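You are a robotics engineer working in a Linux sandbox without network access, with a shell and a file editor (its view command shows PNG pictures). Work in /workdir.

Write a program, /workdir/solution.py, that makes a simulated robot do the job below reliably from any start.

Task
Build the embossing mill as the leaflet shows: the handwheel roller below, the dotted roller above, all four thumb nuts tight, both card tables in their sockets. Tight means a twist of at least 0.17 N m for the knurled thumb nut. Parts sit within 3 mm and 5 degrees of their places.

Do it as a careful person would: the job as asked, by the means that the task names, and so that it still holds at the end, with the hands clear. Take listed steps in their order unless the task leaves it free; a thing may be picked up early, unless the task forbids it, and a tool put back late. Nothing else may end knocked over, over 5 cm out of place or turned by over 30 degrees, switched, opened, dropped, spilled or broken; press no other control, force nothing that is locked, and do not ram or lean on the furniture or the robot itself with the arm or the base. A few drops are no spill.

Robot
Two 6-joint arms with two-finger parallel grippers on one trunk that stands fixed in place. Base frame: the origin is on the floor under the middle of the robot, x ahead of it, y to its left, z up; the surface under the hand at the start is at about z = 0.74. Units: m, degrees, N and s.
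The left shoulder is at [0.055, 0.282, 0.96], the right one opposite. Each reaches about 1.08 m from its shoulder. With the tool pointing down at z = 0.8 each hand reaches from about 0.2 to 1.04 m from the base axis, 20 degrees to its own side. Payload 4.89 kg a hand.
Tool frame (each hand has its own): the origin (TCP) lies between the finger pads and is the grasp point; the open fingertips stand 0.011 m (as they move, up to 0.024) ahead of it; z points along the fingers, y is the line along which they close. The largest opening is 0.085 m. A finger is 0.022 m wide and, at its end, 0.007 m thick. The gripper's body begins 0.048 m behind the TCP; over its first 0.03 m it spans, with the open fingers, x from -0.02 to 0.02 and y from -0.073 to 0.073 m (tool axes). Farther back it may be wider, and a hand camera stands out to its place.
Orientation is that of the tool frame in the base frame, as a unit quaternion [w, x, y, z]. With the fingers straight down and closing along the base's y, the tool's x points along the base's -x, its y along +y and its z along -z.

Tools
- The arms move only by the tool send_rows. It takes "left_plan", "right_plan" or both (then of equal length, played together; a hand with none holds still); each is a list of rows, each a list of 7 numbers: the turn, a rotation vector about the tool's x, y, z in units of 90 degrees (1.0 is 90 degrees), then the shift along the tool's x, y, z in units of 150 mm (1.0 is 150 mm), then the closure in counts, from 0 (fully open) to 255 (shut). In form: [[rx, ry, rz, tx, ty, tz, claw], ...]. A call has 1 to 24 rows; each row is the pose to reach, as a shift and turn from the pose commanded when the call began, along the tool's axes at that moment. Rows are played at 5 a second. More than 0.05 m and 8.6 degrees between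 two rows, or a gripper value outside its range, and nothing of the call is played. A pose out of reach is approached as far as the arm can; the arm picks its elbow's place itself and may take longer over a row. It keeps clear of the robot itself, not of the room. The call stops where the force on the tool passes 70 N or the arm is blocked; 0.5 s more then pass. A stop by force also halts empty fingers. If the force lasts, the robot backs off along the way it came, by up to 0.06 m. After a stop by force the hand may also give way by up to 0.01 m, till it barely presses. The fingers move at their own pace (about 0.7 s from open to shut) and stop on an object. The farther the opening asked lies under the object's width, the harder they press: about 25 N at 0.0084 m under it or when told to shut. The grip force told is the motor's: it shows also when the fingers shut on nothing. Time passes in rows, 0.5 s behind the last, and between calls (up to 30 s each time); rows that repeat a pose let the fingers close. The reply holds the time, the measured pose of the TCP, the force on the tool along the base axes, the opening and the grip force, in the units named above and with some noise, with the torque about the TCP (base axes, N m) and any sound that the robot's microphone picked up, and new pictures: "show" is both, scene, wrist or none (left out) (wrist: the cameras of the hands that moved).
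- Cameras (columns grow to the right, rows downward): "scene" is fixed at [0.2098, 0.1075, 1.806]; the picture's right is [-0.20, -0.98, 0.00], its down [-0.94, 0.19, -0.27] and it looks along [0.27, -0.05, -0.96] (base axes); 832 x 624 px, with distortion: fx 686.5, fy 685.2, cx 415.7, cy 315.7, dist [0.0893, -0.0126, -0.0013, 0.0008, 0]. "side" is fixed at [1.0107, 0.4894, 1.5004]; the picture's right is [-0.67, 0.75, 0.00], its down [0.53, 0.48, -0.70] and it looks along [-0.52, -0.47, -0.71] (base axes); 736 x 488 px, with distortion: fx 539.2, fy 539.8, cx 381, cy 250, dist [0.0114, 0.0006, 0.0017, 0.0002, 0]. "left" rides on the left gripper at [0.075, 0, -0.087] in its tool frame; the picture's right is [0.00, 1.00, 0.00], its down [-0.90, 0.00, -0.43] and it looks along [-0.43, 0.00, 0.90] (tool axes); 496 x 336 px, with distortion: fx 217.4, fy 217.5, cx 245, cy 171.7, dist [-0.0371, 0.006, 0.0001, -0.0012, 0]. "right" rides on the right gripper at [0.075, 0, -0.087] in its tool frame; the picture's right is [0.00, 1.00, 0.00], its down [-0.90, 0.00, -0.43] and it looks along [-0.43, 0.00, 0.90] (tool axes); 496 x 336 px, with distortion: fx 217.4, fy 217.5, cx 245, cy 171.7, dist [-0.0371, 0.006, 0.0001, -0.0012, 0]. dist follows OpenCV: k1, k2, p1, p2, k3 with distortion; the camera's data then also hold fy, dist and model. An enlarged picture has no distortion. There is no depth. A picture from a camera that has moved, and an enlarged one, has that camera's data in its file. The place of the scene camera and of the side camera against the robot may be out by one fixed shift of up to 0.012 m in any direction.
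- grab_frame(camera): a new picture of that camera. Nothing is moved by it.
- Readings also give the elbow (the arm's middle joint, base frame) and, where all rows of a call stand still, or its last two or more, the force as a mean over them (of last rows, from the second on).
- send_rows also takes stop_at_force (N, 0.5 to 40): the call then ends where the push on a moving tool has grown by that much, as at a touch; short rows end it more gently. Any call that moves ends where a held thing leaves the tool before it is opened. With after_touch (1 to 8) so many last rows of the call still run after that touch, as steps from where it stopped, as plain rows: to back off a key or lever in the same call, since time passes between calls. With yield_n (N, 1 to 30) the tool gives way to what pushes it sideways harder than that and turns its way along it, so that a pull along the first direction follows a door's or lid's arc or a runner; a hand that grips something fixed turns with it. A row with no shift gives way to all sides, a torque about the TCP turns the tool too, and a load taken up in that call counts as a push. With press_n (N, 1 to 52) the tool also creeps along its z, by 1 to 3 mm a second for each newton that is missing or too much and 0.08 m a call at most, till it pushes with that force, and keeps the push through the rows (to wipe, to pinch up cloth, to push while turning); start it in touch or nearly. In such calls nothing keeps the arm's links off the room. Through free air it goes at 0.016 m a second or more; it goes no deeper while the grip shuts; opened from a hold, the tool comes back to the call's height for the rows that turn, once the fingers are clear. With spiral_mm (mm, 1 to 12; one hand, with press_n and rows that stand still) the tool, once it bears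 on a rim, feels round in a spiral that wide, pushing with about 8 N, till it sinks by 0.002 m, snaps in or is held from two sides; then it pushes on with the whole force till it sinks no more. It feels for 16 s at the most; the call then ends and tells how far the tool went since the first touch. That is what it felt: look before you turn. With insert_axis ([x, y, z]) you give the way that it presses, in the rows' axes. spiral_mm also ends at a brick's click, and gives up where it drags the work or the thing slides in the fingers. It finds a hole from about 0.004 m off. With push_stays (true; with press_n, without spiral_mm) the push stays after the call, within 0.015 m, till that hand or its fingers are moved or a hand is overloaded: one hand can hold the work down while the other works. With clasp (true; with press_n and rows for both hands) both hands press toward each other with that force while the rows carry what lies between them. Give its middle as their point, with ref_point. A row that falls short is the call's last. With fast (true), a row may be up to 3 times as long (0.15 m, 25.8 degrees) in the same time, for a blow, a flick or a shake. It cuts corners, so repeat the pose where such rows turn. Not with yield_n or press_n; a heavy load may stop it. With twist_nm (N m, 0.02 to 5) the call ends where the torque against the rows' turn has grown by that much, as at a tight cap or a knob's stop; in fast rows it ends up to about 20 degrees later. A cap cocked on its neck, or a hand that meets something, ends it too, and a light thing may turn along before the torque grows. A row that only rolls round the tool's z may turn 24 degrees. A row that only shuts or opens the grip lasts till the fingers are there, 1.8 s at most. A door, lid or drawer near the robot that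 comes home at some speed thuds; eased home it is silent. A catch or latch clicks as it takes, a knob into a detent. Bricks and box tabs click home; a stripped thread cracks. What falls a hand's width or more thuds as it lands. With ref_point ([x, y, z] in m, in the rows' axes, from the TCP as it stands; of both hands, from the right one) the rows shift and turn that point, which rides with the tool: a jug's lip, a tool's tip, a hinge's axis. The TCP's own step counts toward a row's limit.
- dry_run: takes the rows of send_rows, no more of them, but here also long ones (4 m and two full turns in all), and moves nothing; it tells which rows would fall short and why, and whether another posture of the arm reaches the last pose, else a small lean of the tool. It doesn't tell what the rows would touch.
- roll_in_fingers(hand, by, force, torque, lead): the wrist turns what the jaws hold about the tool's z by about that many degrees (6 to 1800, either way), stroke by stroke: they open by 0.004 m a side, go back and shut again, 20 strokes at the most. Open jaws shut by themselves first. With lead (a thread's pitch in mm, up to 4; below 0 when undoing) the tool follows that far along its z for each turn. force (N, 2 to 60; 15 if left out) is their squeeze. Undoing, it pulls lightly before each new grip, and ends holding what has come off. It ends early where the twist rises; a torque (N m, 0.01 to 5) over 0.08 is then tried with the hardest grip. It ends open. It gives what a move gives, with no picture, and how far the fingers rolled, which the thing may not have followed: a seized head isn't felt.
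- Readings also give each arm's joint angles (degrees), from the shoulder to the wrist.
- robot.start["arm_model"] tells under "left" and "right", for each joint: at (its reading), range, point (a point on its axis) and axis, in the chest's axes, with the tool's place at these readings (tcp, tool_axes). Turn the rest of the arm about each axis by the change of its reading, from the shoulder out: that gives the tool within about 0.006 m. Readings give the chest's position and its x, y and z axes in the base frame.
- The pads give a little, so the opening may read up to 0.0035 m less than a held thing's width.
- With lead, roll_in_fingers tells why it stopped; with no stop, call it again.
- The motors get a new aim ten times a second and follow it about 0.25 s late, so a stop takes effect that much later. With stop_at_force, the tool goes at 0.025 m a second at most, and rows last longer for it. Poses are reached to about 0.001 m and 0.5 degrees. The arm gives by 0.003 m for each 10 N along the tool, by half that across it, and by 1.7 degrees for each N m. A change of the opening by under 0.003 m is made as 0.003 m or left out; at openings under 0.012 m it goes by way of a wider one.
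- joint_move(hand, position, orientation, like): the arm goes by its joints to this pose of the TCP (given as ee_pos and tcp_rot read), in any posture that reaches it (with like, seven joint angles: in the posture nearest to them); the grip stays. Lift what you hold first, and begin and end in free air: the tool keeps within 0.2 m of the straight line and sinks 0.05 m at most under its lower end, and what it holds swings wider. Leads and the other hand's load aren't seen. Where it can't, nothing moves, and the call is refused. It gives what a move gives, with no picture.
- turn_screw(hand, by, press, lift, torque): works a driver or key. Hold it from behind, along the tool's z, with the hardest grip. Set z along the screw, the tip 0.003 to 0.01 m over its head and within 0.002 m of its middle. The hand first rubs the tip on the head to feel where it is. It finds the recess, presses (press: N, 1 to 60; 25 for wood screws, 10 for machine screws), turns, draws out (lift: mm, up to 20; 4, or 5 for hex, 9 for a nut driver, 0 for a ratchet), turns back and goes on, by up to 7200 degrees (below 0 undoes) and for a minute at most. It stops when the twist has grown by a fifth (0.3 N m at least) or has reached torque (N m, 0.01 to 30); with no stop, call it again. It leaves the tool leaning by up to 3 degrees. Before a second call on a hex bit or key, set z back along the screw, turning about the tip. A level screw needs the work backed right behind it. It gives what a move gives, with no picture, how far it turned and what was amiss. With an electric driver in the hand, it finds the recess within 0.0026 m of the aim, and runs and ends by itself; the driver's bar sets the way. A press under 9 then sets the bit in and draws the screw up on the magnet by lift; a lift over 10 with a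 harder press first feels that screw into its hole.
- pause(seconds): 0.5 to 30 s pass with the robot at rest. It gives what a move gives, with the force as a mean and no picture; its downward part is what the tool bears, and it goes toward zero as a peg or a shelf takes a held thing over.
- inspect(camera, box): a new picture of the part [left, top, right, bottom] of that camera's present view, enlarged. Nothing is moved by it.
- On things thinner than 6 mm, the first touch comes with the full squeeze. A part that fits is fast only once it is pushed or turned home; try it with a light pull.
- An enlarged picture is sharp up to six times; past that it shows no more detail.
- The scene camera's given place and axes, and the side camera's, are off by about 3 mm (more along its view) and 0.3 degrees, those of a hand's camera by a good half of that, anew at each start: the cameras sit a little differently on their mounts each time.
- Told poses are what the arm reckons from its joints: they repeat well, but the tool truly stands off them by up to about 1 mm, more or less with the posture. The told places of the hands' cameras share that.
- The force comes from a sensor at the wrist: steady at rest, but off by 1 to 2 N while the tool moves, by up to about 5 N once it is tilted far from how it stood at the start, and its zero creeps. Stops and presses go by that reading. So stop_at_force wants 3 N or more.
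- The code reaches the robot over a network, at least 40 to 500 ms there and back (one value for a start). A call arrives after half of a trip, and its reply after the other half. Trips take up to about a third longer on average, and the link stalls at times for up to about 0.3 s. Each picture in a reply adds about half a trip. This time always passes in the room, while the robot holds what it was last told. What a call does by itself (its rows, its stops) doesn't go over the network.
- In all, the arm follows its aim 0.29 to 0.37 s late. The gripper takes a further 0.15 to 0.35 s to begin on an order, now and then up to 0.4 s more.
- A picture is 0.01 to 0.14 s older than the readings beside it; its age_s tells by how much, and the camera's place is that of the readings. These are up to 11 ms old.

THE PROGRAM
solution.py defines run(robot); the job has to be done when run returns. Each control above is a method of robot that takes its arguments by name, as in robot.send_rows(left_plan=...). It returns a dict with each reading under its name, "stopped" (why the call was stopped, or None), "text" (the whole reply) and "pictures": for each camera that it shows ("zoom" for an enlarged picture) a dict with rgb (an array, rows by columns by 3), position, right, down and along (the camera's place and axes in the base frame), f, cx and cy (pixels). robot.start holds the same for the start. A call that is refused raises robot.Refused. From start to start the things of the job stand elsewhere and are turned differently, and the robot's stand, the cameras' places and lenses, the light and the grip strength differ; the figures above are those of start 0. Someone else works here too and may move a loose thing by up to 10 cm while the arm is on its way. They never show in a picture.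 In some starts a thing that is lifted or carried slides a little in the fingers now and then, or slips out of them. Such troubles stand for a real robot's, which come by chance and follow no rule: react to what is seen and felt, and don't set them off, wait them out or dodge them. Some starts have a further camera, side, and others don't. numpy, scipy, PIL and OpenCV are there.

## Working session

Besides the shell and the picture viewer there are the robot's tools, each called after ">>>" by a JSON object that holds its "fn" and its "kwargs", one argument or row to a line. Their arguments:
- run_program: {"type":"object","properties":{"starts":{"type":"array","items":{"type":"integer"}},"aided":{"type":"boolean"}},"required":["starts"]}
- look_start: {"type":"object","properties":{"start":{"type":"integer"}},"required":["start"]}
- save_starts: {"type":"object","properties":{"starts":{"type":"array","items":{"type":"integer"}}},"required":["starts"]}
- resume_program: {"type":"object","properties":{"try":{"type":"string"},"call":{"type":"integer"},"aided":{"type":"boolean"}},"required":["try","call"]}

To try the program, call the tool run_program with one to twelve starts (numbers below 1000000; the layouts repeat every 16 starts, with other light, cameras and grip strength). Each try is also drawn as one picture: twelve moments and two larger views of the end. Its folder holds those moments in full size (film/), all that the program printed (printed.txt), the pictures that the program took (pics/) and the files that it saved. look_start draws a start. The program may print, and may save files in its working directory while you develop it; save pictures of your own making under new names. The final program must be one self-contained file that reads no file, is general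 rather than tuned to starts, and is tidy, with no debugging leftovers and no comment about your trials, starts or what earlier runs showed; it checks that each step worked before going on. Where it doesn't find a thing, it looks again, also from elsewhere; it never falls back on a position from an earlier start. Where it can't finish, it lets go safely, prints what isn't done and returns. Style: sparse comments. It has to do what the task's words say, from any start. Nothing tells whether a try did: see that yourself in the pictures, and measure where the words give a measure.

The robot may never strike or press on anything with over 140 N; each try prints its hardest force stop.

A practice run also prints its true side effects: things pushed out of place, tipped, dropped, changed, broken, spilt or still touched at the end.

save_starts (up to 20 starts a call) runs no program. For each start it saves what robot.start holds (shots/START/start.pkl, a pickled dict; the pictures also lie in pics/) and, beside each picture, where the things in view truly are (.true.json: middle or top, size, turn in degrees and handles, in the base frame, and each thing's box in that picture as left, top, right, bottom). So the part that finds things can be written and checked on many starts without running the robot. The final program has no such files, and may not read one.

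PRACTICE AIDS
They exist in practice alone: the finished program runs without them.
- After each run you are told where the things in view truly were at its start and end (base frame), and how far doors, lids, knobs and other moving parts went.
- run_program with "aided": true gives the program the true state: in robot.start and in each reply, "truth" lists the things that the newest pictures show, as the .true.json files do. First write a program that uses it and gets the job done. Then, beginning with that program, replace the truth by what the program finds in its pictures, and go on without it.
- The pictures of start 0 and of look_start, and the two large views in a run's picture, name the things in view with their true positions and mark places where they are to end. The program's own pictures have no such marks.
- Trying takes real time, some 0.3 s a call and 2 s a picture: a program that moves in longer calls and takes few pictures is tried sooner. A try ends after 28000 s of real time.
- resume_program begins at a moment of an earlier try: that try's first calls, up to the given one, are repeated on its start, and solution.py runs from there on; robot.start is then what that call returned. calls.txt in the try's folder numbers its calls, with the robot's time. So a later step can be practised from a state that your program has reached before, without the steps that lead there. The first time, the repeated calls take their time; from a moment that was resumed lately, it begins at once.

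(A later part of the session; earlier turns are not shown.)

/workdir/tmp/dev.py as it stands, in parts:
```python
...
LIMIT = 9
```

>>> {"fn": "run_program", "kwargs": {
  "starts": [160,162,163,164,165,172,173,174]
}}

```text
start 160: the program ran to its end; ended at 1860 s after 504 calls; force stops 0; side effects: none; picture: runs/014_start160/film.png
truly, at the start (base frame, m): lower bearing block middle [0.677, 0.022, 0.759], turned 172.0 degrees; lower bearing block middle [0.54, -0.353, 0.756], turned 112.0 degrees; spacer block middle [0.593, 0.213, 0.762], turned -64.0 degrees; spacer block middle [0.387, 0.04, 0.762], turned 85.0 degrees; bearing cap middle [0.539, 0.379, 0.757], turned 54.0 degrees; bearing cap middle [0.453, -0.225, 0.757], turned 71.0 degrees; handwheel roller middle [0.437, -0.091, 0.775], turned -90.0 degrees; dotted roller middle [0.437, 0.155, 0.775], turned -90.0 degrees; card table middle [0.623, 0.417, 0.772], turned -85.0 degrees; card table middle [0.636, -0.257, 0.772], turned -93.0 degrees; knurled thumb nut middle [0.567, 0.298, 0.755], turned -166.0 degrees; knurled thumb nut middle [0.683, 0.276, 0.755], turned 77.0 degrees; knurled thumb nut middle [0.51, 0.192, 0.755], turned -136.0 degrees; knurled thumb nut middle [0.694, -0.207, 0.751], turned 165.0 degrees; mill base middle [0.582, 0.04, 0.796], turned -90.0 degrees; grey work board middle [0.522, 0.04, 0.759], turned -90.0 degrees
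truly, at the end (base frame, m): lower bearing block middle [0.581, 0.11, 0.776], turned 90.0 degrees; lower bearing block middle [0.582, -0.03, 0.776], turned 90.0 degrees; spacer block middle [0.582, 0.11, 0.8], turned 90.0 degrees; spacer block middle [0.582, -0.03, 0.8], turned 90.0 degrees; bearing cap middle [0.581, 0.111, 0.821], turned -90.0 degrees; bearing cap middle [0.582, -0.03, 0.821], turned -90.0 degrees; handwheel roller middle [0.582, 0.023, 0.786], turned -90.0 degrees; dotted roller middle [0.582, 0.04, 0.812], turned 90.0 degrees; card table middle [0.624, 0.04, 0.79], turned -90.0 degrees; card table middle [0.539, 0.04, 0.79], turned -90.0 degrees; knurled thumb nut middle [0.609, 0.111, 0.835], turned -180.0 degrees; knurled thumb nut middle [0.554, -0.03, 0.835], turned 61.0 degrees; knurled thumb nut middle [0.553, 0.11, 0.835], turned -147.0 degrees; knurled thumb nut middle [0.61, -0.029, 0.835], turned 159.0 degrees
the thumb nut doesn't get tight; trying again
all parts are fitted and the nuts are tight
clock 1859.8 calls 504

start 162: the program did not end by itself; ended at 52 s after 43 calls; force stops 0; side effects: none; picture: runs/014_start162/film.png
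truly, at the start (base frame, m): lower bearing block middle [0.677, 0.386, 0.759], turned -165.0 degrees; lower bearing block middle [0.621, -0.141, 0.759], turned 9.0 degrees; spacer block middle [0.332, 0.149, 0.75], turned -3.0 degrees; spacer block middle [0.559, 0.166, 0.762], turned -77.0 degrees; bearing cap middle [0.562, 0.281, 0.757], turned -98.0 degrees; bearing cap middle [0.467, -0.272, 0.757], turned 52.0 degrees; handwheel roller middle [0.374, -0.179, 0.767], turned -78.0 degrees; dotted roller middle [0.437, 0.155, 0.775], turned -90.0 degrees; card table middle [0.502, 0.359, 0.772], turned 12.0 degrees; card table middle [0.575, -0.319, 0.772], turned 96.0 degrees; knurled thumb nut middle [0.472, 0.262, 0.755], turned 8.0 degrees; knurled thumb nut middle [0.484, 0.085, 0.755], turned 41.0 degrees; knurled thumb nut middle [0.662, -0.351, 0.749], turned 116.0 degrees; knurled thumb nut middle [0.396, 0.051, 0.755], turned 19.0 degrees; embossing mill leaflet middle [0.835, 0.003, 0.873], turned -88.0 degrees; mill base middle [0.582, 0.04, 0.796], turned -90.0 degrees
truly, at the end (base frame, m): lower bearing block middle [0.677, 0.386, 0.759], turned -165.0 degrees; lower bearing block middle [0.621, -0.141, 0.759], turned 9.0 degrees; spacer block middle [0.332, 0.149, 0.75], turned -3.0 degrees; spacer block middle [0.559, 0.166, 0.762], turned -77.0 degrees; bearing cap middle [0.562, 0.281, 0.757], turned -98.0 degrees; bearing cap middle [0.467, -0.272, 0.757], turned 52.0 degrees; handwheel roller middle [0.374, -0.179, 0.767], turned -78.0 degrees; dotted roller middle [0.437, 0.155, 0.775], turned -90.0 degrees; card table middle [0.502, 0.359, 0.772], turned 12.0 degrees; card table middle [0.575, -0.319, 0.772], turned 96.0 degrees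; knurled thumb nut middle [0.472, 0.262, 0.755], turned 8.0 degrees; knurled thumb nut middle [0.484, 0.085, 0.755], turned 41.0 degrees; knurled thumb nut middle [0.662, -0.351, 0.749], turned 116.0 degrees; knurled thumb nut middle [0.396, 0.051, 0.755], turned 19.0 degrees; embossing mill leaflet middle [0.835, 0.003, 0.873], turned -88.0 degrees

start 163: the program did not end by itself; ended at 51 s after 43 calls; force stops 0; side effects: none; picture: runs/014_start163/film.png
truly, at the start (base frame, m): lower bearing block middle [0.605, 0.331, 0.759], turned -13.0 degrees; lower bearing block middle [0.679, -0.209, 0.759], turned 77.0 degrees; spacer block middle [0.516, 0.014, 0.762], turned -56.0 degrees; spacer block middle [0.776, -0.286, 0.762], turned 15.0 degrees; bearing cap middle [0.672, 0.213, 0.757], turned -65.0 degrees; bearing cap middle [0.747, -0.12, 0.757], turned 124.0 degrees; handwheel roller middle [0.49, -0.149, 0.767], turned 99.0 degrees; dotted roller middle [0.537, 0.155, 0.775], turned -90.0 degrees; card table middle [0.732, 0.354, 0.772], turned -92.0 degrees; card table middle [0.653, -0.299, 0.772], turned 165.0 degrees; knurled thumb nut middle [0.556, 0.272, 0.755], turned -95.0 degrees; knurled thumb nut middle [0.718, 0.266, 0.755], turned -178.0 degrees; knurled thumb nut middle [0.557, -0.243, 0.755], turned 96.0 degrees; knurled thumb nut middle [0.592, -0.065, 0.755], turned -100.0 degrees; grey work board middle [0.622, 0.04, 0.759], turned -90.0 degrees; mill base middle [0.682, 0.04, 0.796], turned -90.0 degrees
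truly, at the end (base frame, m): lower bearing block middle [0.605, 0.331, 0.759], turned -13.0 degrees; lower bearing block middle [0.679, -0.209, 0.759], turned 77.0 degrees; spacer block middle [0.516, 0.014, 0.762], turned -56.0 degrees; spacer block middle [0.776, -0.286, 0.762], turned 15.0 degrees; bearing cap middle [0.672, 0.213, 0.757], turned -65.0 degrees; bearing cap middle [0.747, -0.12, 0.757], turned 124.0 degrees; handwheel roller middle [0.49, -0.149, 0.767], turned 99.0 degrees; dotted roller middle [0.537, 0.155, 0.775], turned -90.0 degrees; card table middle [0.732, 0.354, 0.772], turned -92.0 degrees; card table middle [0.653, -0.299, 0.772], turned 165.0 degrees; knurled thumb nut middle [0.556, 0.272, 0.755], turned -95.0 degrees; knurled thumb nut middle [0.718, 0.266, 0.755], turned -178.0 degrees; knurled thumb nut middle [0.557, -0.243, 0.755], turned 96.0 degrees; knurled thumb nut middle [0.592, -0.065, 0.755], turned -100.0 degrees

start 164: the program ran to its end; ended at 1577 s after 482 calls; force stops 0; side effects: none; picture: runs/014_start164/film.png
truly, at the start (base frame, m): lower bearing block middle [0.393, 0.32, 0.759], turned -64.0 degrees; lower bearing block middle [0.511, -0.248, 0.759], turned 8.0 degrees; spacer block middle [0.502, 0.451, 0.75], turned 83.0 degrees; spacer block middle [0.477, -0.127, 0.762], turned -166.0 degrees; bearing cap middle [0.326, 0.205, 0.757], turned 168.0 degrees; bearing cap middle [0.445, -0.305, 0.757], turned 10.0 degrees; handwheel roller middle [0.331, 0.02, 0.767], turned 87.0 degrees; dotted roller middle [0.387, 0.155, 0.775], turned -90.0 degrees; card table middle [0.499, 0.271, 0.772], turned 60.0 degrees; card table middle [0.33, -0.194, 0.772], turned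 -1.0 degrees; knurled thumb nut middle [0.428, 0.127, 0.755], turned -120.0 degrees; knurled thumb nut middle [0.647, 0.386, 0.749], turned 7.0 degrees; knurled thumb nut middle [0.632, -0.245, 0.755], turned -158.0 degrees; knurled thumb nut middle [0.418, -0.071, 0.755], turned 30.0 degrees; embossing mill leaflet middle [0.797, 0.006, 0.873], turned -79.0 degrees; mill base middle [0.532, 0.04, 0.796], turned -90.0 degrees
truly, at the end (base frame, m): lower bearing block middle [0.532, 0.11, 0.776], turned -90.0 degrees; lower bearing block middle [0.531, -0.03, 0.776], turned 90.0 degrees; spacer block middle [0.532, 0.11, 0.8], turned -90.0 degrees; spacer block middle [0.532, -0.03, 0.8], turned 90.0 degrees; bearing cap middle [0.532, 0.11, 0.821], turned 90.0 degrees; bearing cap middle [0.532, -0.03, 0.821], turned -89.0 degrees; handwheel roller middle [0.532, 0.025, 0.786], turned -90.0 degrees; dotted roller middle [0.532, 0.04, 0.812], turned -90.0 degrees; card table middle [0.574, 0.04, 0.79], turned 90.0 degrees; card table middle [0.49, 0.04, 0.79], turned -90.0 degrees; knurled thumb nut middle [0.56, 0.11, 0.835], turned -127.0 degrees; knurled thumb nut middle [0.504, 0.11, 0.835], turned -12.0 degrees; knurled thumb nut middle [0.504, -0.03, 0.835], turned -159.0 degrees; knurled thumb nut middle [0.56, -0.03, 0.835], turned 17.0 degrees; embossing mill leaflet middle [0.797, 0.006, 0.873], turned -79.0 degrees
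there is no way to take the thumb nut; trying again
all parts are fitted and the nuts are tight
clock 1576.4 calls 482

start 165: the program ran to its end; ended at 2719 s after 904 calls; force stops 0; side effects: none; picture: runs/014_start165/film.png
truly, at the start (base frame, m): lower bearing block middle [0.627, 0.248, 0.759], turned 77.0 degrees; lower bearing block middle [0.481, -0.237, 0.759], turned -41.0 degrees; spacer block middle [0.552, 0.185, 0.762], turned -90.0 degrees; spacer block middle [0.636, -0.369, 0.75], turned 75.0 degrees; bearing cap middle [0.483, -0.067, 0.757], turned 179.0 degrees; bearing cap middle [0.585, -0.203, 0.757], turned -21.0 degrees; handwheel roller middle [0.437, -0.091, 0.775], turned -90.0 degrees; dotted roller middle [0.437, 0.155, 0.775], turned -90.0 degrees; card table middle [0.589, 0.386, 0.772], turned 173.0 degrees; card table middle [0.555, -0.317, 0.772], turned 88.0 degrees; knurled thumb nut middle [0.389, 0.1, 0.755], turned 11.0 degrees; knurled thumb nut middle [0.483, 0.376, 0.755], turned 162.0 degrees; knurled thumb nut middle [0.673, -0.205, 0.755], turned 90.0 degrees; knurled thumb nut middle [0.385, -0.013, 0.755], turned -26.0 degrees; embossing mill leaflet middle [0.837, 0.122, 0.873], turned -82.0 degrees; mill base middle [0.582, 0.04, 0.796], turned -90.0 degrees
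truly, at the end (base frame, m): lower bearing block middle [0.582, 0.11, 0.776], turned 90.0 degrees; lower bearing block middle [0.582, -0.031, 0.776], turned -90.0 degrees; spacer block middle [0.583, 0.11, 0.8], turned -90.0 degrees; spacer block middle [0.582, -0.031, 0.8], turned -90.0 degrees; bearing cap middle [0.582, -0.031, 0.821], turned -91.0 degrees; bearing cap middle [0.583, 0.11, 0.821], turned -90.0 degrees; handwheel roller middle [0.582, 0.025, 0.786], turned -90.0 degrees; dotted roller middle [0.583, 0.04, 0.812], turned -90.0 degrees; card table middle [0.54, 0.04, 0.79], turned 90.0 degrees; card table middle [0.625, 0.039, 0.79], turned -91.0 degrees; knurled thumb nut middle [0.611, 0.11, 0.835], turned 3.0 degrees; knurled thumb nut middle [0.555, 0.11, 0.835], turned 162.0 degrees; knurled thumb nut middle [0.554, -0.03, 0.835], turned 75.0 degrees; knurled thumb nut middle [0.61, -0.03, 0.835], turned -29.0 degrees
the thumb nut doesn't get tight; trying again
the thumb nut doesn't get tight; trying again
the thumb nut isn't where it seemed to be; trying again
the thumb nut isn't where it seemed to be; trying again
the thumb nut isn't where it seemed to be; trying again
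the thumb nut has moved; trying again
the thumb nut isn't where it seemed to be; trying again
the card table doesn't go into its place; trying again
all parts are fitted and the nuts are tight
clock 2719.0 calls 904

start 172: the program ran to its end; ended at 1397 s after 469 calls; force stops 0; side effects: none; picture: runs/014_start172/film.png
truly, at the start (base frame, m): lower bearing block middle [0.571, 0.205, 0.759], turned -179.0 degrees; lower bearing block middle [0.46, -0.18, 0.759], turned 173.0 degrees; spacer block middle [0.275, -0.017, 0.75], turned 9.0 degrees; spacer block middle [0.515, -0.188, 0.762], turned 26.0 degrees; bearing cap middle [0.502, 0.24, 0.757], turned -90.0 degrees; bearing cap middle [0.436, -0.284, 0.757], turned 104.0 degrees; handwheel roller middle [0.33, 0.199, 0.767], turned 90.0 degrees; dotted roller middle [0.387, 0.155, 0.775], turned -90.0 degrees; card table middle [0.6, 0.353, 0.772], turned -117.0 degrees; card table middle [0.328, -0.154, 0.772], turned -44.0 degrees; knurled thumb nut middle [0.446, 0.336, 0.755], turned -37.0 degrees; knurled thumb nut middle [0.43, 0.23, 0.755], turned 150.0 degrees; knurled thumb nut middle [0.387, -0.041, 0.755], turned 91.0 degrees; knurled thumb nut middle [0.632, -0.234, 0.755], turned -96.0 degrees; embossing mill leaflet middle [0.772, 0.106, 0.873], turned -87.0 degrees
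truly, at the end (base frame, m): lower bearing block middle [0.532, 0.11, 0.776], turned -90.0 degrees; lower bearing block middle [0.532, -0.03, 0.776], turned 90.0 degrees; spacer block middle [0.532, 0.11, 0.8], turned -90.0 degrees; spacer block middle [0.532, -0.03, 0.8], turned 90.0 degrees; bearing cap middle [0.532, 0.11, 0.821], turned -90.0 degrees; bearing cap middle [0.532, -0.03, 0.821], turned -90.0 degrees; handwheel roller middle [0.532, 0.024, 0.786], turned -90.0 degrees; dotted roller middle [0.532, 0.04, 0.812], turned -90.0 degrees; card table middle [0.574, 0.04, 0.79], turned -90.0 degrees; card table middle [0.49, 0.04, 0.79], turned -90.0 degrees; knurled thumb nut middle [0.56, 0.11, 0.835], turned -52.0 degrees; knurled thumb nut middle [0.504, 0.11, 0.835], turned 139.0 degrees; knurled thumb nut middle [0.504, -0.03, 0.835], turned 26.0 degrees; knurled thumb nut middle [0.56, -0.03, 0.835], turned -103.0 degrees
the lower block has moved; trying again
all parts are fitted and the nuts are tight
clock 1397.3 calls 469

start 173: the program ran to its end; ended at 1268 s after 601 calls; force stops 0; side effects: none; picture: runs/014_start173/film.png
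truly, at the start (base frame, m): lower bearing block middle [0.782, 0.309, 0.759], turned -100.0 degrees; lower bearing block middle [0.543, -0.249, 0.759], turned -131.0 degrees; spacer block middle [0.55, 0.348, 0.762], turned 178.0 degrees; spacer block middle [0.692, 0.157, 0.762], turned 90.0 degrees; bearing cap middle [0.48, 0.245, 0.757], turned -167.0 degrees; bearing cap middle [0.635, -0.186, 0.757], turned -142.0 degrees; handwheel roller middle [0.537, -0.091, 0.775], turned -90.0 degrees; dotted roller middle [0.537, 0.155, 0.775], turned -90.0 degrees; card table middle [0.77, 0.429, 0.771], turned -102.0 degrees; card table middle [0.61, -0.383, 0.76], turned -31.0 degrees; knurled thumb nut middle [0.779, 0.167, 0.755], turned -73.0 degrees; knurled thumb nut middle [0.659, 0.434, 0.746], turned 117.0 degrees; knurled thumb nut middle [0.778, 0.008, 0.755], turned -93.0 degrees; knurled thumb nut middle [0.446, -0.122, 0.751], turned 93.0 degrees; embossing mill leaflet middle [0.915, -0.041, 0.873], turned -91.0 degrees; mill base middle [0.682, 0.04, 0.796], turned -90.0 degrees
truly, at the end (base frame, m): lower bearing block middle [0.682, 0.11, 0.776], turned -90.0 degrees; lower bearing block middle [0.682, -0.03, 0.776], turned -90.0 degrees; spacer block middle [0.682, 0.11, 0.8], turned 90.0 degrees; spacer block middle [0.682, -0.031, 0.8], turned 90.0 degrees; bearing cap middle [0.682, 0.11, 0.821], turned -90.0 degrees; bearing cap middle [0.681, -0.03, 0.821], turned -90.0 degrees; handwheel roller middle [0.682, 0.024, 0.786], turned -90.0 degrees; dotted roller middle [0.682, 0.04, 0.812], turned -90.0 degrees; card table middle [0.77, 0.43, 0.77], turned -101.0 degrees; card table middle [0.61, -0.383, 0.76], turned -31.0 degrees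; knurled thumb nut middle [0.813, 0.123, 0.749], turned 31.0 degrees; knurled thumb nut middle [0.625, 0.268, 0.755], turned 74.0 degrees; knurled thumb nut middle [0.71, -0.03, 0.835], turned -101.0 degrees; knurled thumb nut middle [0.446, -0.122, 0.751], turned 93.0 degrees; embossing mill leaflet middle [0.915, -0.041, 0.873], turned -91.0 degrees
stopped in row 5 (left hand): the held thing left the tool; the commanded pose is now the measured one; trying again
stopped in row 5 (left hand): the held thing left the tool; the commanded pose is now the measured one; trying again
stopped in row 9 (left hand): the held thing left the tool; the commanded pose is now the measured one; trying again
the thumb nut isn't where it seemed to be; trying again
stopped in row 5 (left hand): the held thing left the tool; the commanded pose is now the measured one; trying again
there is no way to take the thumb nut; trying again
there is no way to take the thumb nut; trying again
there is no way to take the thumb nut; trying again
there is no way to take the thumb nut; trying again
there is no way to take the thumb nut; trying again
Traceback (most recent call last):
  File "solution.py", line 1671, in run
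    _run(DEV['rec'])
    ~~~~^^^^^^^^^^^^
  File "solution.py", line 1553, in run
    step()
    ~~~~^^
  File "solution.py", line 1541, in build
    self.fit_all(kind)
    ~~~~~~~~~~~~^^^^^^
  File "solution.py", line 1527, in fit_all
    self.search(kind, troubles)
    ~~~~~~~~~~~^^^^^^^^^^^^^^^^
  File "solution.py", line 1692, in _limited
    raise Abort('too many troubles')
<run_path>.Abort: too many troubles

clock 1268.3 calls 601

start 174: the program ran to its end; ended at 2487 s after 777 calls; force stops 1, the hardest at 70 N; side effects: none; picture: runs/014_start174/film.png
truly, at the start (base frame, m): lower bearing block middle [0.412, 0.274, 0.759], turned 86.0 degrees; lower bearing block middle [0.365, -0.268, 0.759], turned -146.0 degrees; spacer block middle [0.51, 0.201, 0.762], turned -52.0 degrees; spacer block middle [0.429, -0.123, 0.762], turned -46.0 degrees; bearing cap middle [0.463, 0.448, 0.75], turned -149.0 degrees; bearing cap middle [0.338, 0.049, 0.757], turned -88.0 degrees; handwheel roller middle [0.337, -0.091, 0.775], turned -90.0 degrees; dotted roller middle [0.337, 0.155, 0.775], turned -90.0 degrees; card table middle [0.497, 0.365, 0.772], turned 0.0 degrees; card table middle [0.489, -0.261, 0.772], turned 36.0 degrees; knurled thumb nut middle [0.601, 0.362, 0.746], turned -136.0 degrees; knurled thumb nut middle [0.38, 0.352, 0.755], turned -45.0 degrees; knurled thumb nut middle [0.381, 0.135, 0.755], turned -136.0 degrees; knurled thumb nut middle [0.577, -0.126, 0.755], turned -115.0 degrees; embossing mill leaflet middle [0.744, 0.062, 0.873], turned -88.0 degrees; mill base middle [0.482, 0.04, 0.796], turned -90.0 degrees
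truly, at the end (base frame, m): lower bearing block middle [0.482, 0.11, 0.776], turned 91.0 degrees; lower bearing block middle [0.482, -0.031, 0.776], turned -90.0 degrees; spacer block middle [0.482, 0.11, 0.8], turned -90.0 degrees; spacer block middle [0.482, -0.031, 0.8], turned -90.0 degrees; bearing cap middle [0.482, -0.031, 0.821], turned 90.0 degrees; bearing cap middle [0.482, 0.11, 0.821], turned -90.0 degrees; handwheel roller middle [0.482, 0.024, 0.786], turned -90.0 degrees; dotted roller middle [0.482, 0.039, 0.812], turned -90.0 degrees; card table middle [0.459, 0.24, 0.772], turned 0.0 degrees; card table middle [0.489, -0.261, 0.772], turned 36.0 degrees; knurled thumb nut middle [1.043, 1.364, 0.751], turned 82.0 degrees; knurled thumb nut middle [0.51, 0.11, 0.835], turned -60.0 degrees; knurled thumb nut middle [0.454, 0.11, 0.835], turned -147.0 degrees; knurled thumb nut middle [0.577, -0.126, 0.755], turned -115.0 degrees; grey work board middle [0.422, 0.04, 0.759], turned -90.0 degrees; mill base middle [0.482, 0.04, 0.796], turned -90.0 degrees
stopped in row 4 (left hand): the held thing left the tool; the commanded pose is now the measured one; trying again
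no spacer block is to be seen; trying again
stopped in row 5 (left hand): the held thing left the tool; the commanded pose is now the measured one; trying again
the thumb nut doesn't get tight; trying again
the thumb nut doesn't get tight; trying again
the thumb nut doesn't sit on its stud; trying again
the thumb nut doesn't get tight; trying again
stopped in row 3 (right hand): the held thing left the tool; the commanded pose is now the measured one; trying again
stopped in row 3 (right hand): the held thing left the tool; the commanded pose is now the measured one; trying again
the right arm fell short; trying again
stopped in row 11 (right hand): the held thing left the tool; the commanded pose is now the measured one; trying again
Traceback (most recent call last):
  File "solution.py", line 1671, in run
    _run(DEV['rec'])
    ~~~~^^^^^^^^^^^^
  File "solution.py", line 1553, in run
    step()
    ~~~~^^
  File "solution.py", line 1541, in build
    self.fit_all(kind)
    ~~~~~~~~~~~~^^^^^^
  File "solution.py", line 1527, in fit_all
    self.search(kind, troubles)
    ~~~~~~~~~~~^^^^^^^^^^^^^^^^
  File "solution.py", line 1692, in _limited
    raise Abort('too many troubles')
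<run_path>.Abort: too many troubles

clock 2487.3 calls 777
```

```bash
cd /workdir
ls runs/014_start162 runs/014_start163; cat runs/014_start162/printed.txt | tail -5; tail -5 runs/014_start162/log.txt | cut -c1-250; tail -3 runs/014_start162/calls.txt | cut -c1-250; tail -3 runs/014_start163/log.txt | cut -c1-250; free -g; ls -la --time-style=full-iso runs/014_start16[023]/ | grep -v '^total' | cut -c20-
```

```text
runs/014_start162:
calls.txt
film
film.png
log.txt
pics
printed.txt
solution.py

runs/014_start163:
calls.txt
film
film.png
log.txt
pics
printed.txt
solution.py
  33     45   - send l 7  [  6.3  55.1 188.3] z[ -0.8 -12.  -56. ] h175.0 w85.3 g0 [-0.4 -0.9  0.2] 
  35     50   - send l 14  [180.4 518.8 349.4] z[ -0.4  -0.2 -57.3] h89.7 w85.3 g0 [-0.2  0.1 -0.9] 
  35     50     base [582.   40.1 748.7] 0.0 mount [ 0.4 -1.4 -1.1]
  35     50     base [583.4  39.5 748.8] 0.11 mount [-1.1  0.9 -2.3]
  35     50  survey
41 51.5 s inspect
42 51.7 s inspect
43 52.0 s inspect
  35     49     base [682.1  39.9 749.4] -0.05 mount [0.7 0.8 1.2]
  35     49     base [683.3  40.2 748.4] -0.06 mount [2.5 0.5 2.2]
  35     49  survey
               total        used        free      shared  buff/cache   available
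Mem:               3           0           3           0           0           3
Swap:              0           0           0

 agent    4096 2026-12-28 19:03:40.199147579 +0000 .
 agent    4096 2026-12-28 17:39:10.686962292 +0000 ..
 agent   10758 1970-01-01 00:00:00.000000000 +0000 calls.txt
 agent    4096 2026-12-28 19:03:40.127147576 +0000 film
 agent 1404172 1970-01-01 00:00:00.000000000 +0000 film.png
 agent   66244 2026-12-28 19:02:58.579845937 +0000 log.txt
 agent   16384 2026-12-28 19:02:55.094862814 +0000 pics
 agent     113 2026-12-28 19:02:58.591146058 +0000 printed.txt
 agent 4420700 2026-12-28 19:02:58.591146058 +0000 rec.pkl
 agent   82549 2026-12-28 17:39:08.758854527 +0000 solution.py


 agent    4096 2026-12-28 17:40:36.474965428 +0000 .
 agent    4096 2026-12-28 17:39:10.686962292 +0000 ..
 agent     784 1970-01-01 00:00:00.000000000 +0000 calls.txt
 agent    4096 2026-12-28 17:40:36.382965425 +0000 film
 agent 1125775 1970-01-01 00:00:00.000000000 +0000 film.png
 agent    1478 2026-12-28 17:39:49.282963703 +0000 log.txt
 agent    4096 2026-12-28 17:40:01.794964160 +0000 pics
 agent       0 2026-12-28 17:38:47.290961437 +0000 printed.txt
 agent   82549 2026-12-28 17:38:46.835424064 +0000 solution.py


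 agent    4096 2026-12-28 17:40:39.866965552 +0000 .
 agent    4096 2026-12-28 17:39:10.686962292 +0000 ..
 agent     784 1970-01-01 00:00:00.000000000 +0000 calls.txt
 agent    4096 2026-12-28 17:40:39.390965534 +0000 film
 agent 1245599 1970-01-01 00:00:00.000000000 +0000 film.png
 agent    1485 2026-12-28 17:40:07.658964375 +0000 log.txt
 agent    4096 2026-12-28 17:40:19.281470434 +0000 pics
 agent       0 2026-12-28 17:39:07.641568944 +0000 printed.txt
 agent   82549 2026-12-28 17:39:07.111652676 +0000 solution.py
```

```bash
cd /workdir && grep -n "TROUBLE\|= survey\|= plan None" runs/014_start160/log.txt | cut -c1-160 | head; grep -n " - roll" runs/014_start160/log.txt | cut -c1-420 | head -30
```

```text
671: 392   1582    TROUBLE tighten the thumb nut doesn't get tight
672: 392   1582   TROUBLE fit_one the thumb nut doesn't get tight
487: 284    576    - roll r 0 {'by': 1200, 'force': 15, 'torque': 0.25, 'lead': 1.0} [ 27.2 -69.5 111.5] z[  0.4   0.2 -57.3] h-40.6 w32.3 g0 [ 0.1  0.4 -0.3]  fingers rolled: 1030.0 strokes: 7
488: 285    639    - roll r 0 {'by': 1200, 'force': 15, 'torque': 0.25, 'lead': 1.0} [ 27.2 -69.5 110.6] z[  1.    0.  -57.3] h-40.6 w32.3 g0 [-0.3 -0.5 -0.2]  fingers rolled: 900.0 strokes: 6
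489: 286    702    - roll r 0 {'by': 1200, 'force': 15, 'torque': 0.25, 'lead': 1.0} [ 27.2 -69.4 110.5] z[  1.1   0.2 -57.3] h172.6 w32.3 g0 [ 0.1  0.2 -1.2]  fingers rolled: 477.0 strokes: 7
490: 287    715    - roll r 0 {'by': 1200, 'force': 15, 'torque': 0.25, 'lead': 1.0} [ 27.2 -69.2 110.5] z[  0.8   0.3 -57.3] h169.7 w32.8 g0 [ 0.1 -0.3 -0.8] the twist at the wrist rose to the torque asked for fingers rolled: 0.0 strokes: 2 stopped: the twist at the wrist rose to the torque asked for
547: 319    822    - roll l 0 {'by': 1200, 'force': 15, 'torque': 0.25, 'lead': 1.0} [ 26.7  70.4 111.9] z[  0.4  -0.3 -57.3] h-79.4 w32.3 g0 [-0.6  0.4 -0.2]  fingers rolled: 1070.0 strokes: 7
548: 320    884    - roll l 0 {'by': 1200, 'force': 15, 'torque': 0.25, 'lead': 1.0} [ 26.7  70.5 110.2] z[ -0.3  -0.6 -57.3] h-79.4 w32.3 g0 [0.6 0.1 1.3]  fingers rolled: 900.0 strokes: 6
549: 321    952    - roll l 0 {'by': 1200, 'force': 15, 'torque': 0.25, 'lead': 1.0} [ 27.2  70.2 109.8] z[ -0.   -0.8 -57.3] h13.6 w32.3 g0 [0.9 0.8 0.4]  fingers rolled: 417.0 strokes: 8
550: 322    966    - roll l 0 {'by': 1200, 'force': 15, 'torque': 0.25, 'lead': 1.0} [ 27.   70.3 109.7] z[  0.   -1.  -57.3] h-20.0 w32.8 g0 [ 0.3  0.2 -0.3] the twist at the wrist rose to the torque asked for fingers rolled: 27.0 strokes: 2 stopped: the twist at the wrist rose to the torque asked for
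606: 353   1071    - roll l 0 {'by': 1200, 'force': 15, 'torque': 0.25, 'lead': 1.0} [-29.4  70.1 111. ] z[  0.9   0.3 -57.3] h-79.5 w32.3 g0 [0.6 0.4 0. ]  fingers rolled: 1070.0 strokes: 7
607: 354   1134    - roll l 0 {'by': 1200, 'force': 15, 'torque': 0.25, 'lead': 1.0} [-29.   70.3 110.6] z[  1.2  -0.1 -57.3] h-78.9 w32.3 g0 [-0.5  0.   0.1]  fingers rolled: 900.0 strokes: 6
608: 355   1202    - roll l 0 {'by': 1200, 'force': 15, 'torque': 0.25, 'lead': 1.0} [-29.2  70.3 110.6] z[  1.1  -0.2 -57.3] h133.0 w32.8 g0 [-0.1  1.2  0. ] the twist at the wrist rose to the torque asked for fingers rolled: 428.0 strokes: 8 stopped: the twist at the wrist rose to the torque asked for
664: 386   1307    - roll l 0 {'by': 1200, 'force': 15, 'torque': 0.25, 'lead': 1.0} [-27.9 -69.9 111.1] z[ -0.4  -0.2 -57.3] h-89.6 w32.3 g0 [ 0.2  0.3 -0.2]  fingers rolled: 1080.0 strokes: 7
665: 387   1370    - roll l 0 {'by': 1200, 'force': 15, 'torque': 0.25, 'lead': 1.0} [-27.1 -70.  107.4] z[ -1.    0.5 -57.3] h-88.9 w32.3 g0 [0.  1.  0.1]  fingers rolled: 900.0 strokes: 6
666: 388   1431    - roll l 0 {'by': 1200, 'force': 15, 'torque': 0.25, 'lead': 0.1} [-27.8 -70.1 107.3] z[ -0.8   0.5 -57.3] h-104.8 w32.8 g0 [0.2 1.1 0.7]  fingers rolled: 540.0 strokes: 7
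667: 389   1501    - roll l 0 {'by': 1200, 'force': 15, 'torque': 0.25, 'lead': 0.1} [-27.9 -70.1 108. ] z[ -0.7   0.7 -57.3] h17.7 w32.8 g0 [-0.2  1.4  0.7]  fingers rolled: 407.0 strokes: 8
668: 390   1580    - roll l 0 {'by': 1200, 'force': 15, 'torque': 0.25, 'lead': 0.1} [-27.8 -70.6 108.4] z[ -0.7   0.9 -57.3] h17.3 w32.3 g0 [0.9 1.1 0.1]  fingers rolled: 708.0 strokes: 9
699: 445   1732    - roll r 0 {'by': 1200, 'force': 15, 'torque': 0.25, 'lead': 0.1} [-28.9 -69.7 107.2] z[ -0.3   0.7 -57.3] h17.1 w33.6 g0 [ 0.1  0.5 -0.5]  fingers rolled: 414.0 strokes: 8
700: 446   1767    - roll r 0 {'by': 1200, 'force': 15, 'torque': 0.25, 'lead': 0.1} [-28.9 -70.2 106.5] z[ -0.5   0.4 -57.3] h103.4 w32.8 g0 [ 0.3  0.7 -0.1] the twist at the wrist rose to the torque asked for fingers rolled: 78.0 strokes: 4 stopped: the twist at the wrist rose to the torque asked for
```

```bash
cd /workdir && for r in 164 165 172 173 174; do echo == $r; grep -n " - roll\|TROUBLE tighten\|fit tighten" runs/014_start$r/log.txt | sed -E "s/\{'by': 1200, 'force': 15, 'torque': 0.25, //; s/the twist at the wrist rose to the torque asked for/ROSE/g; s/fingers rolled/r/" | cut -c1-190; done
```

```text
== 164
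490: 307    629      fit tighten s0.75 d[-0.6 -0.2  1.3] a0.0
492: 309    696    - roll r 0 'lead': 1.0} [-28.9 -70.2 112.2] z[  0.2   0.3 -57.3] h-29.7 w32.8 g0 [-0.1  0.3  0.2]  r: 1020.0 strokes: 7
493: 310    758    - roll r 0 'lead': 1.0} [-28.9 -69.8 111.4] z[  0.9  -0.2 -57.3] h-29.8 w32.8 g0 [0.4 0.4 0.5]  r: 900.0 strokes: 6
494: 311    793    - roll r 0 'lead': 1.0} [-28.7 -69.7 110.8] z[  0.7  -0.4 -57.3] h121.4 w33.5 g0 [-0.1  0.3  0.4] ROSE r: 228.0 strokes: 4 stopped: ROSE
548: 340    839      fit tighten s0.69 d[-0.1 -0.1  0.7] a0.0
550: 342    906    - roll r 0 'lead': 1.0} [ 27.2 -70.1 110.8] z[  0.3   0.8 -57.3] h-39.8 w32.8 g0 [0.  0.1 0.6]  r: 1030.0 strokes: 7
551: 343    968    - roll r 0 'lead': 1.0} [ 27.4 -70.  108.5] z[  1.1   0.9 -57.3] h-40.0 w32.8 g0 [ 0.5 -0.2  0.3]  r: 900.0 strokes: 6
552: 344   1003    - roll r 0 'lead': 0.1} [ 26.8 -70.5 108. ] z[  0.6   0.5 -57.3] h118.0 w33.5 g0 [0.1 0.5 0.4] ROSE r: 228.0 strokes: 4 stopped: ROSE
607: 374   1054      fit tighten s0.66 d[-0.3  0.1  0.7] a0.0
609: 376   1122    - roll l 0 'lead': 1.0} [ 28.7  69.5 112.1] z[ -0.6   0.7 -57.3] h-80.3 w32.8 g0 [ 0.2 -1.2  0.7]  r: 1070.0 strokes: 7
610: 377   1184    - roll l 0 'lead': 1.0} [ 28.5  69.6 110. ] z[  0.2   0.7 -57.3] h-80.1 w32.8 g0 [ 0.2 -1.2  0.4]  r: 900.0 strokes: 6
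611: 378   1218    - roll l 0 'lead': 1.0} [ 28.6  69.5 109.6] z[ -0.2   0.9 -57.3] h65.5 w33.5 g0 [ 0.2 -0.9  0.4] ROSE r: 181.0 strokes: 4 stopped: ROSE
677: 419   1298      fit tighten s0.73 d[-0.  -0.1  1. ] a0.0
679: 421   1365    - roll l 0 'lead': 1.0} [-27.4  69.7 112.6] z[ -0.6   0.1 -57.3] h-79.4 w32.8 g0 [ 0.1 -1.2  0.2]  r: 1070.0 strokes: 7
680: 422   1427    - roll l 0 'lead': 1.0} [-27.3  69.8 109.8] z[ -0.7   0.7 -57.3] h-79.3 w32.8 g0 [ 0.5 -1.9  0.2]  r: 900.0 strokes: 6
681: 423   1460    - roll l 0 'lead': 1.0} [-26.7  69.4 109.1] z[ -0.7   0.3 -57.3] h60.4 w33.5 g0 [ 0.4 -1.3 -0.1] ROSE r: 202.0 strokes: 4 stopped: ROSE
== 165
525: 328    569      fit tighten s0.61 d[ 0.3 -0.1  0.6] a0.0
527: 330    634    - roll r 0 'lead': 1.0} [ 28.  -70.9 112.1] z[ -0.2   0.7 -57.3] h-39.7 w33.9 g0 [ 0.   0.4 -0.4]  r: 1030.0 strokes: 7
528: 331    695    - roll r 0 'lead': 1.0} [ 28.  -70.8 110.8] z[  0.2   0.4 -57.3] h-40.1 w33.6 g0 [0.1 0.1 0.2]  r: 900.0 strokes: 6
529: 332    755    - roll r 0 'lead': 1.0} [ 28.5 -70.8 111.4] z[ -0.    0.6 -57.3] h75.9 w32.8 g0 [ 0.2  0.1 -0.1]  r: 484.0 strokes: 7
530: 333    804    - roll r 0 'lead': 1.0} [ 28.1 -70.5 111.3] z[  0.1   0.8 -57.3] h154.5 w33.3 g0 [0.4 0.  0.3] ROSE r: 367.0 strokes: 6 stopped: ROSE
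585: 363    846      fit tighten s0.71 d[-0.1  0.2  0.4] a0.0
587: 365    911    - roll l 0 'lead': 1.0} [-27.1  70.1 111.9] z[ -0.1  -0.5 -57.3] h-80.8 w32.8 g0 [ 0.6 -0.5 -0.2]  r: 1070.0 strokes: 7
588: 366    971    - roll l 0 'lead': 1.0} [-26.7  70.1 110.4] z[ -0.5  -0.1 -57.3] h-81.1 w32.8 g0 [ 0.6 -0.3  0.1]  r: 900.0 strokes: 6
589: 367   1034    - roll l 0 'lead': 1.0} [-26.9  70.1 110.1] z[ -0.3   0.  -57.3] h5.9 w33.3 g0 [ 0.3 -0.3  0.8]  r: 633.0 strokes: 6
590: 368   1086    - roll l 0 'lead': 1.0} [-26.8  70.2 109.9] z[ -0.3   0.6 -57.3] h-4.6 w33.6 g0 [ 0.6 -0.4  0.2] it turns too hard, or the strokes slip, at about 0.22 N m r: 404.0 strokes
591: 369   1155    - roll l 0 'lead': 1.0} [-26.2  69.9 108.3] z[  0.3   0.4 -57.3] h-83.7 w33.3 g0 [ 1.  -0.1 -0.2]  r: 980.0 strokes: 6
594: 371   1158    TROUBLE tighten the thumb nut doesn't get tight
624: 424   1256      fit tighten s0.67 d[ 0.2  0.  -5.8] a0.0
626: 426   1319    - roll l 0 'lead': 0.1} [-26.4  70.  107.7] z[ -0.    0.2 -57.3] h-79.1 w33.3 g0 [ 0.7 -0.2 -0.2]  r: 890.0 strokes: 6
627: 427   1356    - roll l 0 'lead': 0.1} [-26.7  69.8 107.9] z[ -0.3  -0.1 -57.3] h-10.7 w33.9 g0 [ 0.9  0.  -0.5] ROSE r: 266.0 strokes: 4 stopped: ROSE
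681: 456   1395      fit tighten s0.62 d[ 0.6  0.  -0.1] a0.0
683: 458   1460    - roll l 0 'lead': 1.0} [ 29.1  69.7 110.8] z[ -0.6   0.  -57.3] h-80.5 w32.8 g0 [ 0.8 -0.3 -0.5]  r: 1070.0 strokes: 7
684: 459   1521    - roll l 0 'lead': 1.0} [ 29.1  69.5 108.3] z[ -0.3   0.4 -57.3] h-80.8 w32.8 g0 [ 0.9 -0.2 -0.4]  r: 900.0 strokes: 6
685: 460   1592    - roll l 0 'lead': 0.1} [ 29.1  69.5 107.5] z[ -0.2   0.5 -57.3] h-80.5 w33.3 g0 [ 1.  -0.1 -0.2]  r: 721.0 strokes: 8
686: 461   1654    - roll l 0 'lead': 0.1} [ 29.2  69.3 107. ] z[ -0.3   0.4 -57.3] h-10.7 w33.6 g0 [0.8 0.  0. ]  r: 470.0 strokes: 7
687: 462   1735    - roll l 0 'lead': 0.1} [ 29.4  69.5 106.7] z[  0.5   0.4 -57.3] h-14.9 w32.8 g0 [ 0.7 -0.3 -0.4]  r: 965.0 strokes: 7
690: 464   1738    TROUBLE tighten the thumb nut doesn't get tight
718: 516   1830      fit tighten s0.61 d[ 0.8 -0.  -6.3] a0.0
720: 518   1865    - roll l 0 'lead': 0.1} [ 30.2  70.7 107.6] z[  0.1  -0.3 -57.3] h-45.7 w33.9 g0 [ 0.8  0.  -0.5] ROSE r: 316.0 strokes: 4 stopped: ROSE
918: 778   2342      fit tighten s0.65 d[-0.7 -0.2  1.8] a0.0
920: 780   2407    - roll r 0 'lead': 1.0} [-28.1 -70.8 111.6] z[  0.5   0.2 -57.3] h-30.5 w33.6 g0 [ 0.1 -0.2  0.4]  r: 1020.0 strokes: 7
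921: 781   2468    - roll r 0 'lead': 1.0} [-28.2 -70.4 111.1] z[  0.4  -0.3 -57.3] h-30.8 w32.8 g0 [-0.5 -0.5  0.4]  r: 900.0 strokes: 6
922: 782   2505    - roll r 0 'lead': 1.0} [-28.4 -70.5 110.6] z[  0.6  -0.7 -57.3] h44.2 w33.3 g0 [-0.2 -0.1  0.5] ROSE r: 259.0 strokes: 4 stopped: ROSE
== 172
520: 306    539      fit tighten s0.71 d[-0.2  0.1  1.2] a0.0
522: 308    606    - roll r 0 'lead': 1.0} [-28.6 -69.8 112.1] z[ -0.1   0.2 -57.3] h-30.7 w32.5 g0 [-0.3  0.2 -0.5]  r: 1020.0 strokes: 7
523: 309    667    - roll r 0 'lead': 1.0} [-28.4 -69.9 111.1] z[  0.5   0.4 -57.3] h-31.1 w32.5 g0 [-0.3 -0.4  0.2]  r: 900.0 strokes: 6
524: 310    702    - roll r 0 'lead': 1.0} [-28.7 -69.9 110.6] z[  0.5   0.4 -57.3] h130.5 w32.5 g0 [-0.6  0.1  0.3] ROSE r: 254.0 strokes: 4 stopped: ROSE
579: 340    744      fit tighten s0.67 d[ 0.1 -0.3  0.3] a0.0
581: 342    810    - roll r 0 'lead': 1.0} [ 27.2 -69.6 110.8] z[  0.5  -0.  -57.3] h-40.3 w32.9 g0 [-0.2 -0.1  0.5]  r: 1030.0 strokes: 7
582: 343    872    - roll r 0 'lead': 1.0} [ 27.5 -69.4 108.3] z[  0.2  -0.3 -57.3] h-41.0 w32.5 g0 [-0.4 -0.4 -0.3]  r: 900.0 strokes: 6
583: 344    908    - roll r 0 'lead': 0.1} [ 27.6 -69.4 107.9] z[  0.1  -0.3 -57.3] h121.8 w32.5 g0 [-0.2  0.3  0.1] ROSE r: 224.0 strokes: 4 stopped: ROSE
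638: 374    947      fit tighten s0.71 d[ 1.   0.3 -0.8] a0.0
640: 376   1016    - roll l 0 'lead': 1.0} [ 26.8  69.6 109.8] z[ -0.5  -0.4 -57.3] h-80.1 w32.5 g0 [-0.1  0.5  0. ]  r: 1070.0 strokes: 7
641: 377   1077    - roll l 0 'lead': 1.0} [ 27.3  69.6 106.6] z[ -0.9   0.5 -57.3] h-80.2 w32.5 g0 [0.2 0.2 0.2]  r: 900.0 strokes: 6
642: 378   1110    - roll l 0 'lead': 0.1} [ 27.8  69.5 106.2] z[ -0.7   0.2 -57.3] h82.9 w32.5 g0 [-0.8  0.6 -0.1] ROSE r: 181.0 strokes: 4 stopped: ROSE
696: 407   1145      fit tighten s0.76 d[-0.   0.1  0.6] a0.0
698: 409   1211    - roll l 0 'lead': 1.0} [-28.2  70.  112.1] z[ -0.4  -0.7 -57.3] h-80.0 w32.9 g0 [-0.3  0.7 -0.4]  r: 1070.0 strokes: 7
699: 410   1273    - roll l 0 'lead': 1.0} [-28.1  69.4 109.7] z[ -0.8   0.2 -57.3] h-80.6 w32.9 g0 [-0.5  0.2 -1. ]  r: 900.0 strokes: 6
700: 411   1307    - roll l 0 'lead': 1.0} [-28.3  69.6 109.3] z[ -0.7  -0.  -57.3] h64.6 w33.6 g0 [-0.6  0.4 -0.2] ROSE r: 208.0 strokes: 4 stopped: ROSE
== 173
554: 323    562      fit tighten s0.70 d[ 0.5 -0.2 -0.5] a0.0
556: 325    630    - roll r 0 'lead': 1.0} [ 28.  -69.8 111.5] z[ -0.8  -0.  -57.3] h-39.5 w32.8 g0 [-0.1  0.   0.2]  r: 1030.0 strokes: 7
557: 326    692    - roll r 0 'lead': 1.0} [ 27.7 -70.3 109.8] z[ -0.7   0.4 -57.3] h-39.4 w34.0 g0 [-0.1  0.7 -0.8]  r: 900.0 strokes: 6
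558: 327    754    - roll r 0 'lead': 1.0} [ 27.8 -69.9 109. ] z[ -0.5   0.4 -57.3] h179.2 w33.6 g0 [ 0.3 -0.1 -0.2] ROSE r: 535.0 strokes: 7 stopped: ROSE
== 174
556: 399    753      fit tighten s0.75 d[-0.2 -0.1  1. ] a0.0
558: 401    822    - roll l 0 'lead': 1.0} [-27.6  70.1 111.6] z[ -0.7  -0.  -57.3] h-79.8 w32.5 g0 [ 0.2  0.7 -1. ]  r: 1070.0 strokes: 7
559: 402    885    - roll l 0 'lead': 1.0} [-27.2  70.  109.5] z[ -1.    0.7 -57.3] h-79.8 w32.5 g0 [ 0.2  0.5 -1.2]  r: 900.0 strokes: 6
560: 403    920    - roll l 0 'lead': 1.0} [-28.1  70.  109.4] z[ -1.2   0.5 -57.3] h73.0 w32.5 g0 [ 0.4  0.3 -1.4] ROSE r: 199.0 strokes: 4 stopped: ROSE
648: 465   1031      fit tighten s0.69 d[ 0.7 -0.1 -1.2] a0.0
650: 467   1099    - roll l 0 'lead': 1.0} [ 28.1  69.9 109.6] z[ -1.1   0.  -57.3] h-79.9 w32.5 g0 [ 0.3  0.2 -1.7]  r: 1070.0 strokes: 7
651: 468   1162    - roll l 0 'lead': 1.0} [ 28.   69.8 107.7] z[ -1.    0.5 -57.3] h-80.1 w32.5 g0 [ 0.2  0.6 -1.8]  r: 900.0 strokes: 6
652: 469   1197    - roll l 0 'lead': 0.1} [ 28.3  69.8 107.6] z[ -1.3   0.5 -57.3] h70.8 w32.5 g0 [ 0.7  0.2 -1.3] ROSE r: 200.0 strokes: 4 stopped: ROSE
753: 525   1291      fit tighten s0.54 d[-0.5 -0.2 -7.1] a0.0
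755: 527   1360    - roll l 0 'lead': 0.1} [ 27.9 -70.5 106.5] z[ -0.1   0.5 -57.3] h-89.7 w32.5 g0 [-0.1  0.4 -1.8]  r: 1080.0 strokes: 7
756: 528   1422    - roll l 0 'lead': 0.1} [ 27.3 -70.3 106.5] z[  0.7   0.6 -57.3] h-89.7 w32.5 g0 [ 0.1  0.6 -1.4]  r: 900.0 strokes: 6
757: 529   1485    - roll l 0 'lead': 0.1} [ 27.2 -70.6 108.1] z[  0.7   0.5 -57.3] h-89.7 w32.5 g0 [ 0.3  0.1 -1.4]  r: 900.0 strokes: 6
758: 530   1549    - roll l 0 'lead': 0.1} [ 27.5 -70.4 109.3] z[  1.    0.3 -57.3] h-89.7 w32.5 g0 [ 0.4 -0.5 -1.4]  r: 900.0 strokes: 6
759: 531   1611    - roll l 0 'lead': 1.0} [ 26.5 -70.3 110. ] z[  1.3  -0.3 -57.3] h-89.9 w32.5 g0 [-0.2 -0.1 -1.1]  r: 900.0 strokes: 6
762: 533   1614    TROUBLE tighten the thumb nut doesn't get tight
790: 584   1712      fit tighten s0.38 d[-1.1  0.2  1.6] a0.0
792: 586   1785    - roll r 0 'lead': 1.0} [ 28.  -70.1 114.5] z[ -0.3   0.2 -57.3] h-30.1 w22.4 g0 [ 0.5 -0.3 -0.7]  r: 1020.0 strokes: 7
793: 587   1854    - roll r 0 'lead': 1.0} [ 29.2 -69.8 117.8] z[ -0.5  -0.5 -57.3] h149.9 w0.0 g26 [ 0.3  0.6 -0.3] the grip shut on nothing r: 720.0 strokes: 5 stopped: the grip shut on no
794: 588   1856    - roll r 0 'lead': 1.0} [ 29.2 -69.8 117.8] z[ -0.5  -0.5 -57.3] h149.9 w0.0 g25 [ 0.2  0.1 -0.4] the jaws are shut, and hold nothing r: 0.0 strokes: 0 stopped: the jaws a
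795: 589   1859    - roll r 0 'lead': 1.0} [ 29.2 -69.8 117.8] z[ -0.5  -0.5 -57.3] h149.9 w0.0 g26 [ 0.4  0.  -0.5] the jaws are shut, and hold nothing r: 0.0 strokes: 0 stopped: the jaws a
796: 590   1861    - roll r 0 'lead': 1.0} [ 29.2 -69.8 117.8] z[ -0.5  -0.5 -57.3] h149.9 w0.0 g26 [ 0.6  0.2 -0.9] the jaws are shut, and hold nothing r: 0.0 strokes: 0 stopped: the jaws a
799: 592   1864    TROUBLE tighten the thumb nut doesn't get tight
821: 617   1906      fit tighten s0.33 d[-0.3  0.4  4.3] a0.0
822: 617   1906    TROUBLE tighten the thumb nut doesn't sit on its stud
844: 642   1948      fit tighten s0.52 d[ 0.8  0.2 -8.3] a0.0
846: 644   2016    - roll r 0 'lead': 0.1} [ 29.6 -70.  108.8] z[  0.   -0.3 -57.3] h-29.8 w32.5 g0 [ 0.2  0.6 -1. ]  r: 1020.0 strokes: 7
847: 645   2079    - roll r 0 'lead': 0.1} [ 29.1 -69.2 110.1] z[ -0.6   0.1 -57.3] h-29.9 w32.5 g0 [ 0.3  0.5 -0.7]  r: 900.0 strokes: 6
848: 646   2143    - roll r 0 'lead': 1.0} [ 28.8 -70.5 110.6] z[ -0.6   0.7 -57.3] h-29.6 w32.5 g0 [ 0.4  0.6 -0.2]  r: 900.0 strokes: 6
849: 647   2178    - roll r 0 'lead': 1.0} [ 28.9 -70.8 117.8] z[ -0.2   0.2 -57.3] h150.5 w0.0 g22 [ 0.  -1.   4.8] the force on the tool passed its limit at 70 N (the readings are from aft
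850: 648   2179    - roll r 0 'lead': 1.0} [ 28.9 -70.8 117.8] z[ -0.3   0.3 -57.3] h150.5 w0.0 g26 [ 0.4  0.3 -0.4] the grip shut on nothing stops so far: 1, the hardest at 70 N r: 0.0 stro
853: 650   2182    TROUBLE tighten the thumb nut doesn't get tight
```

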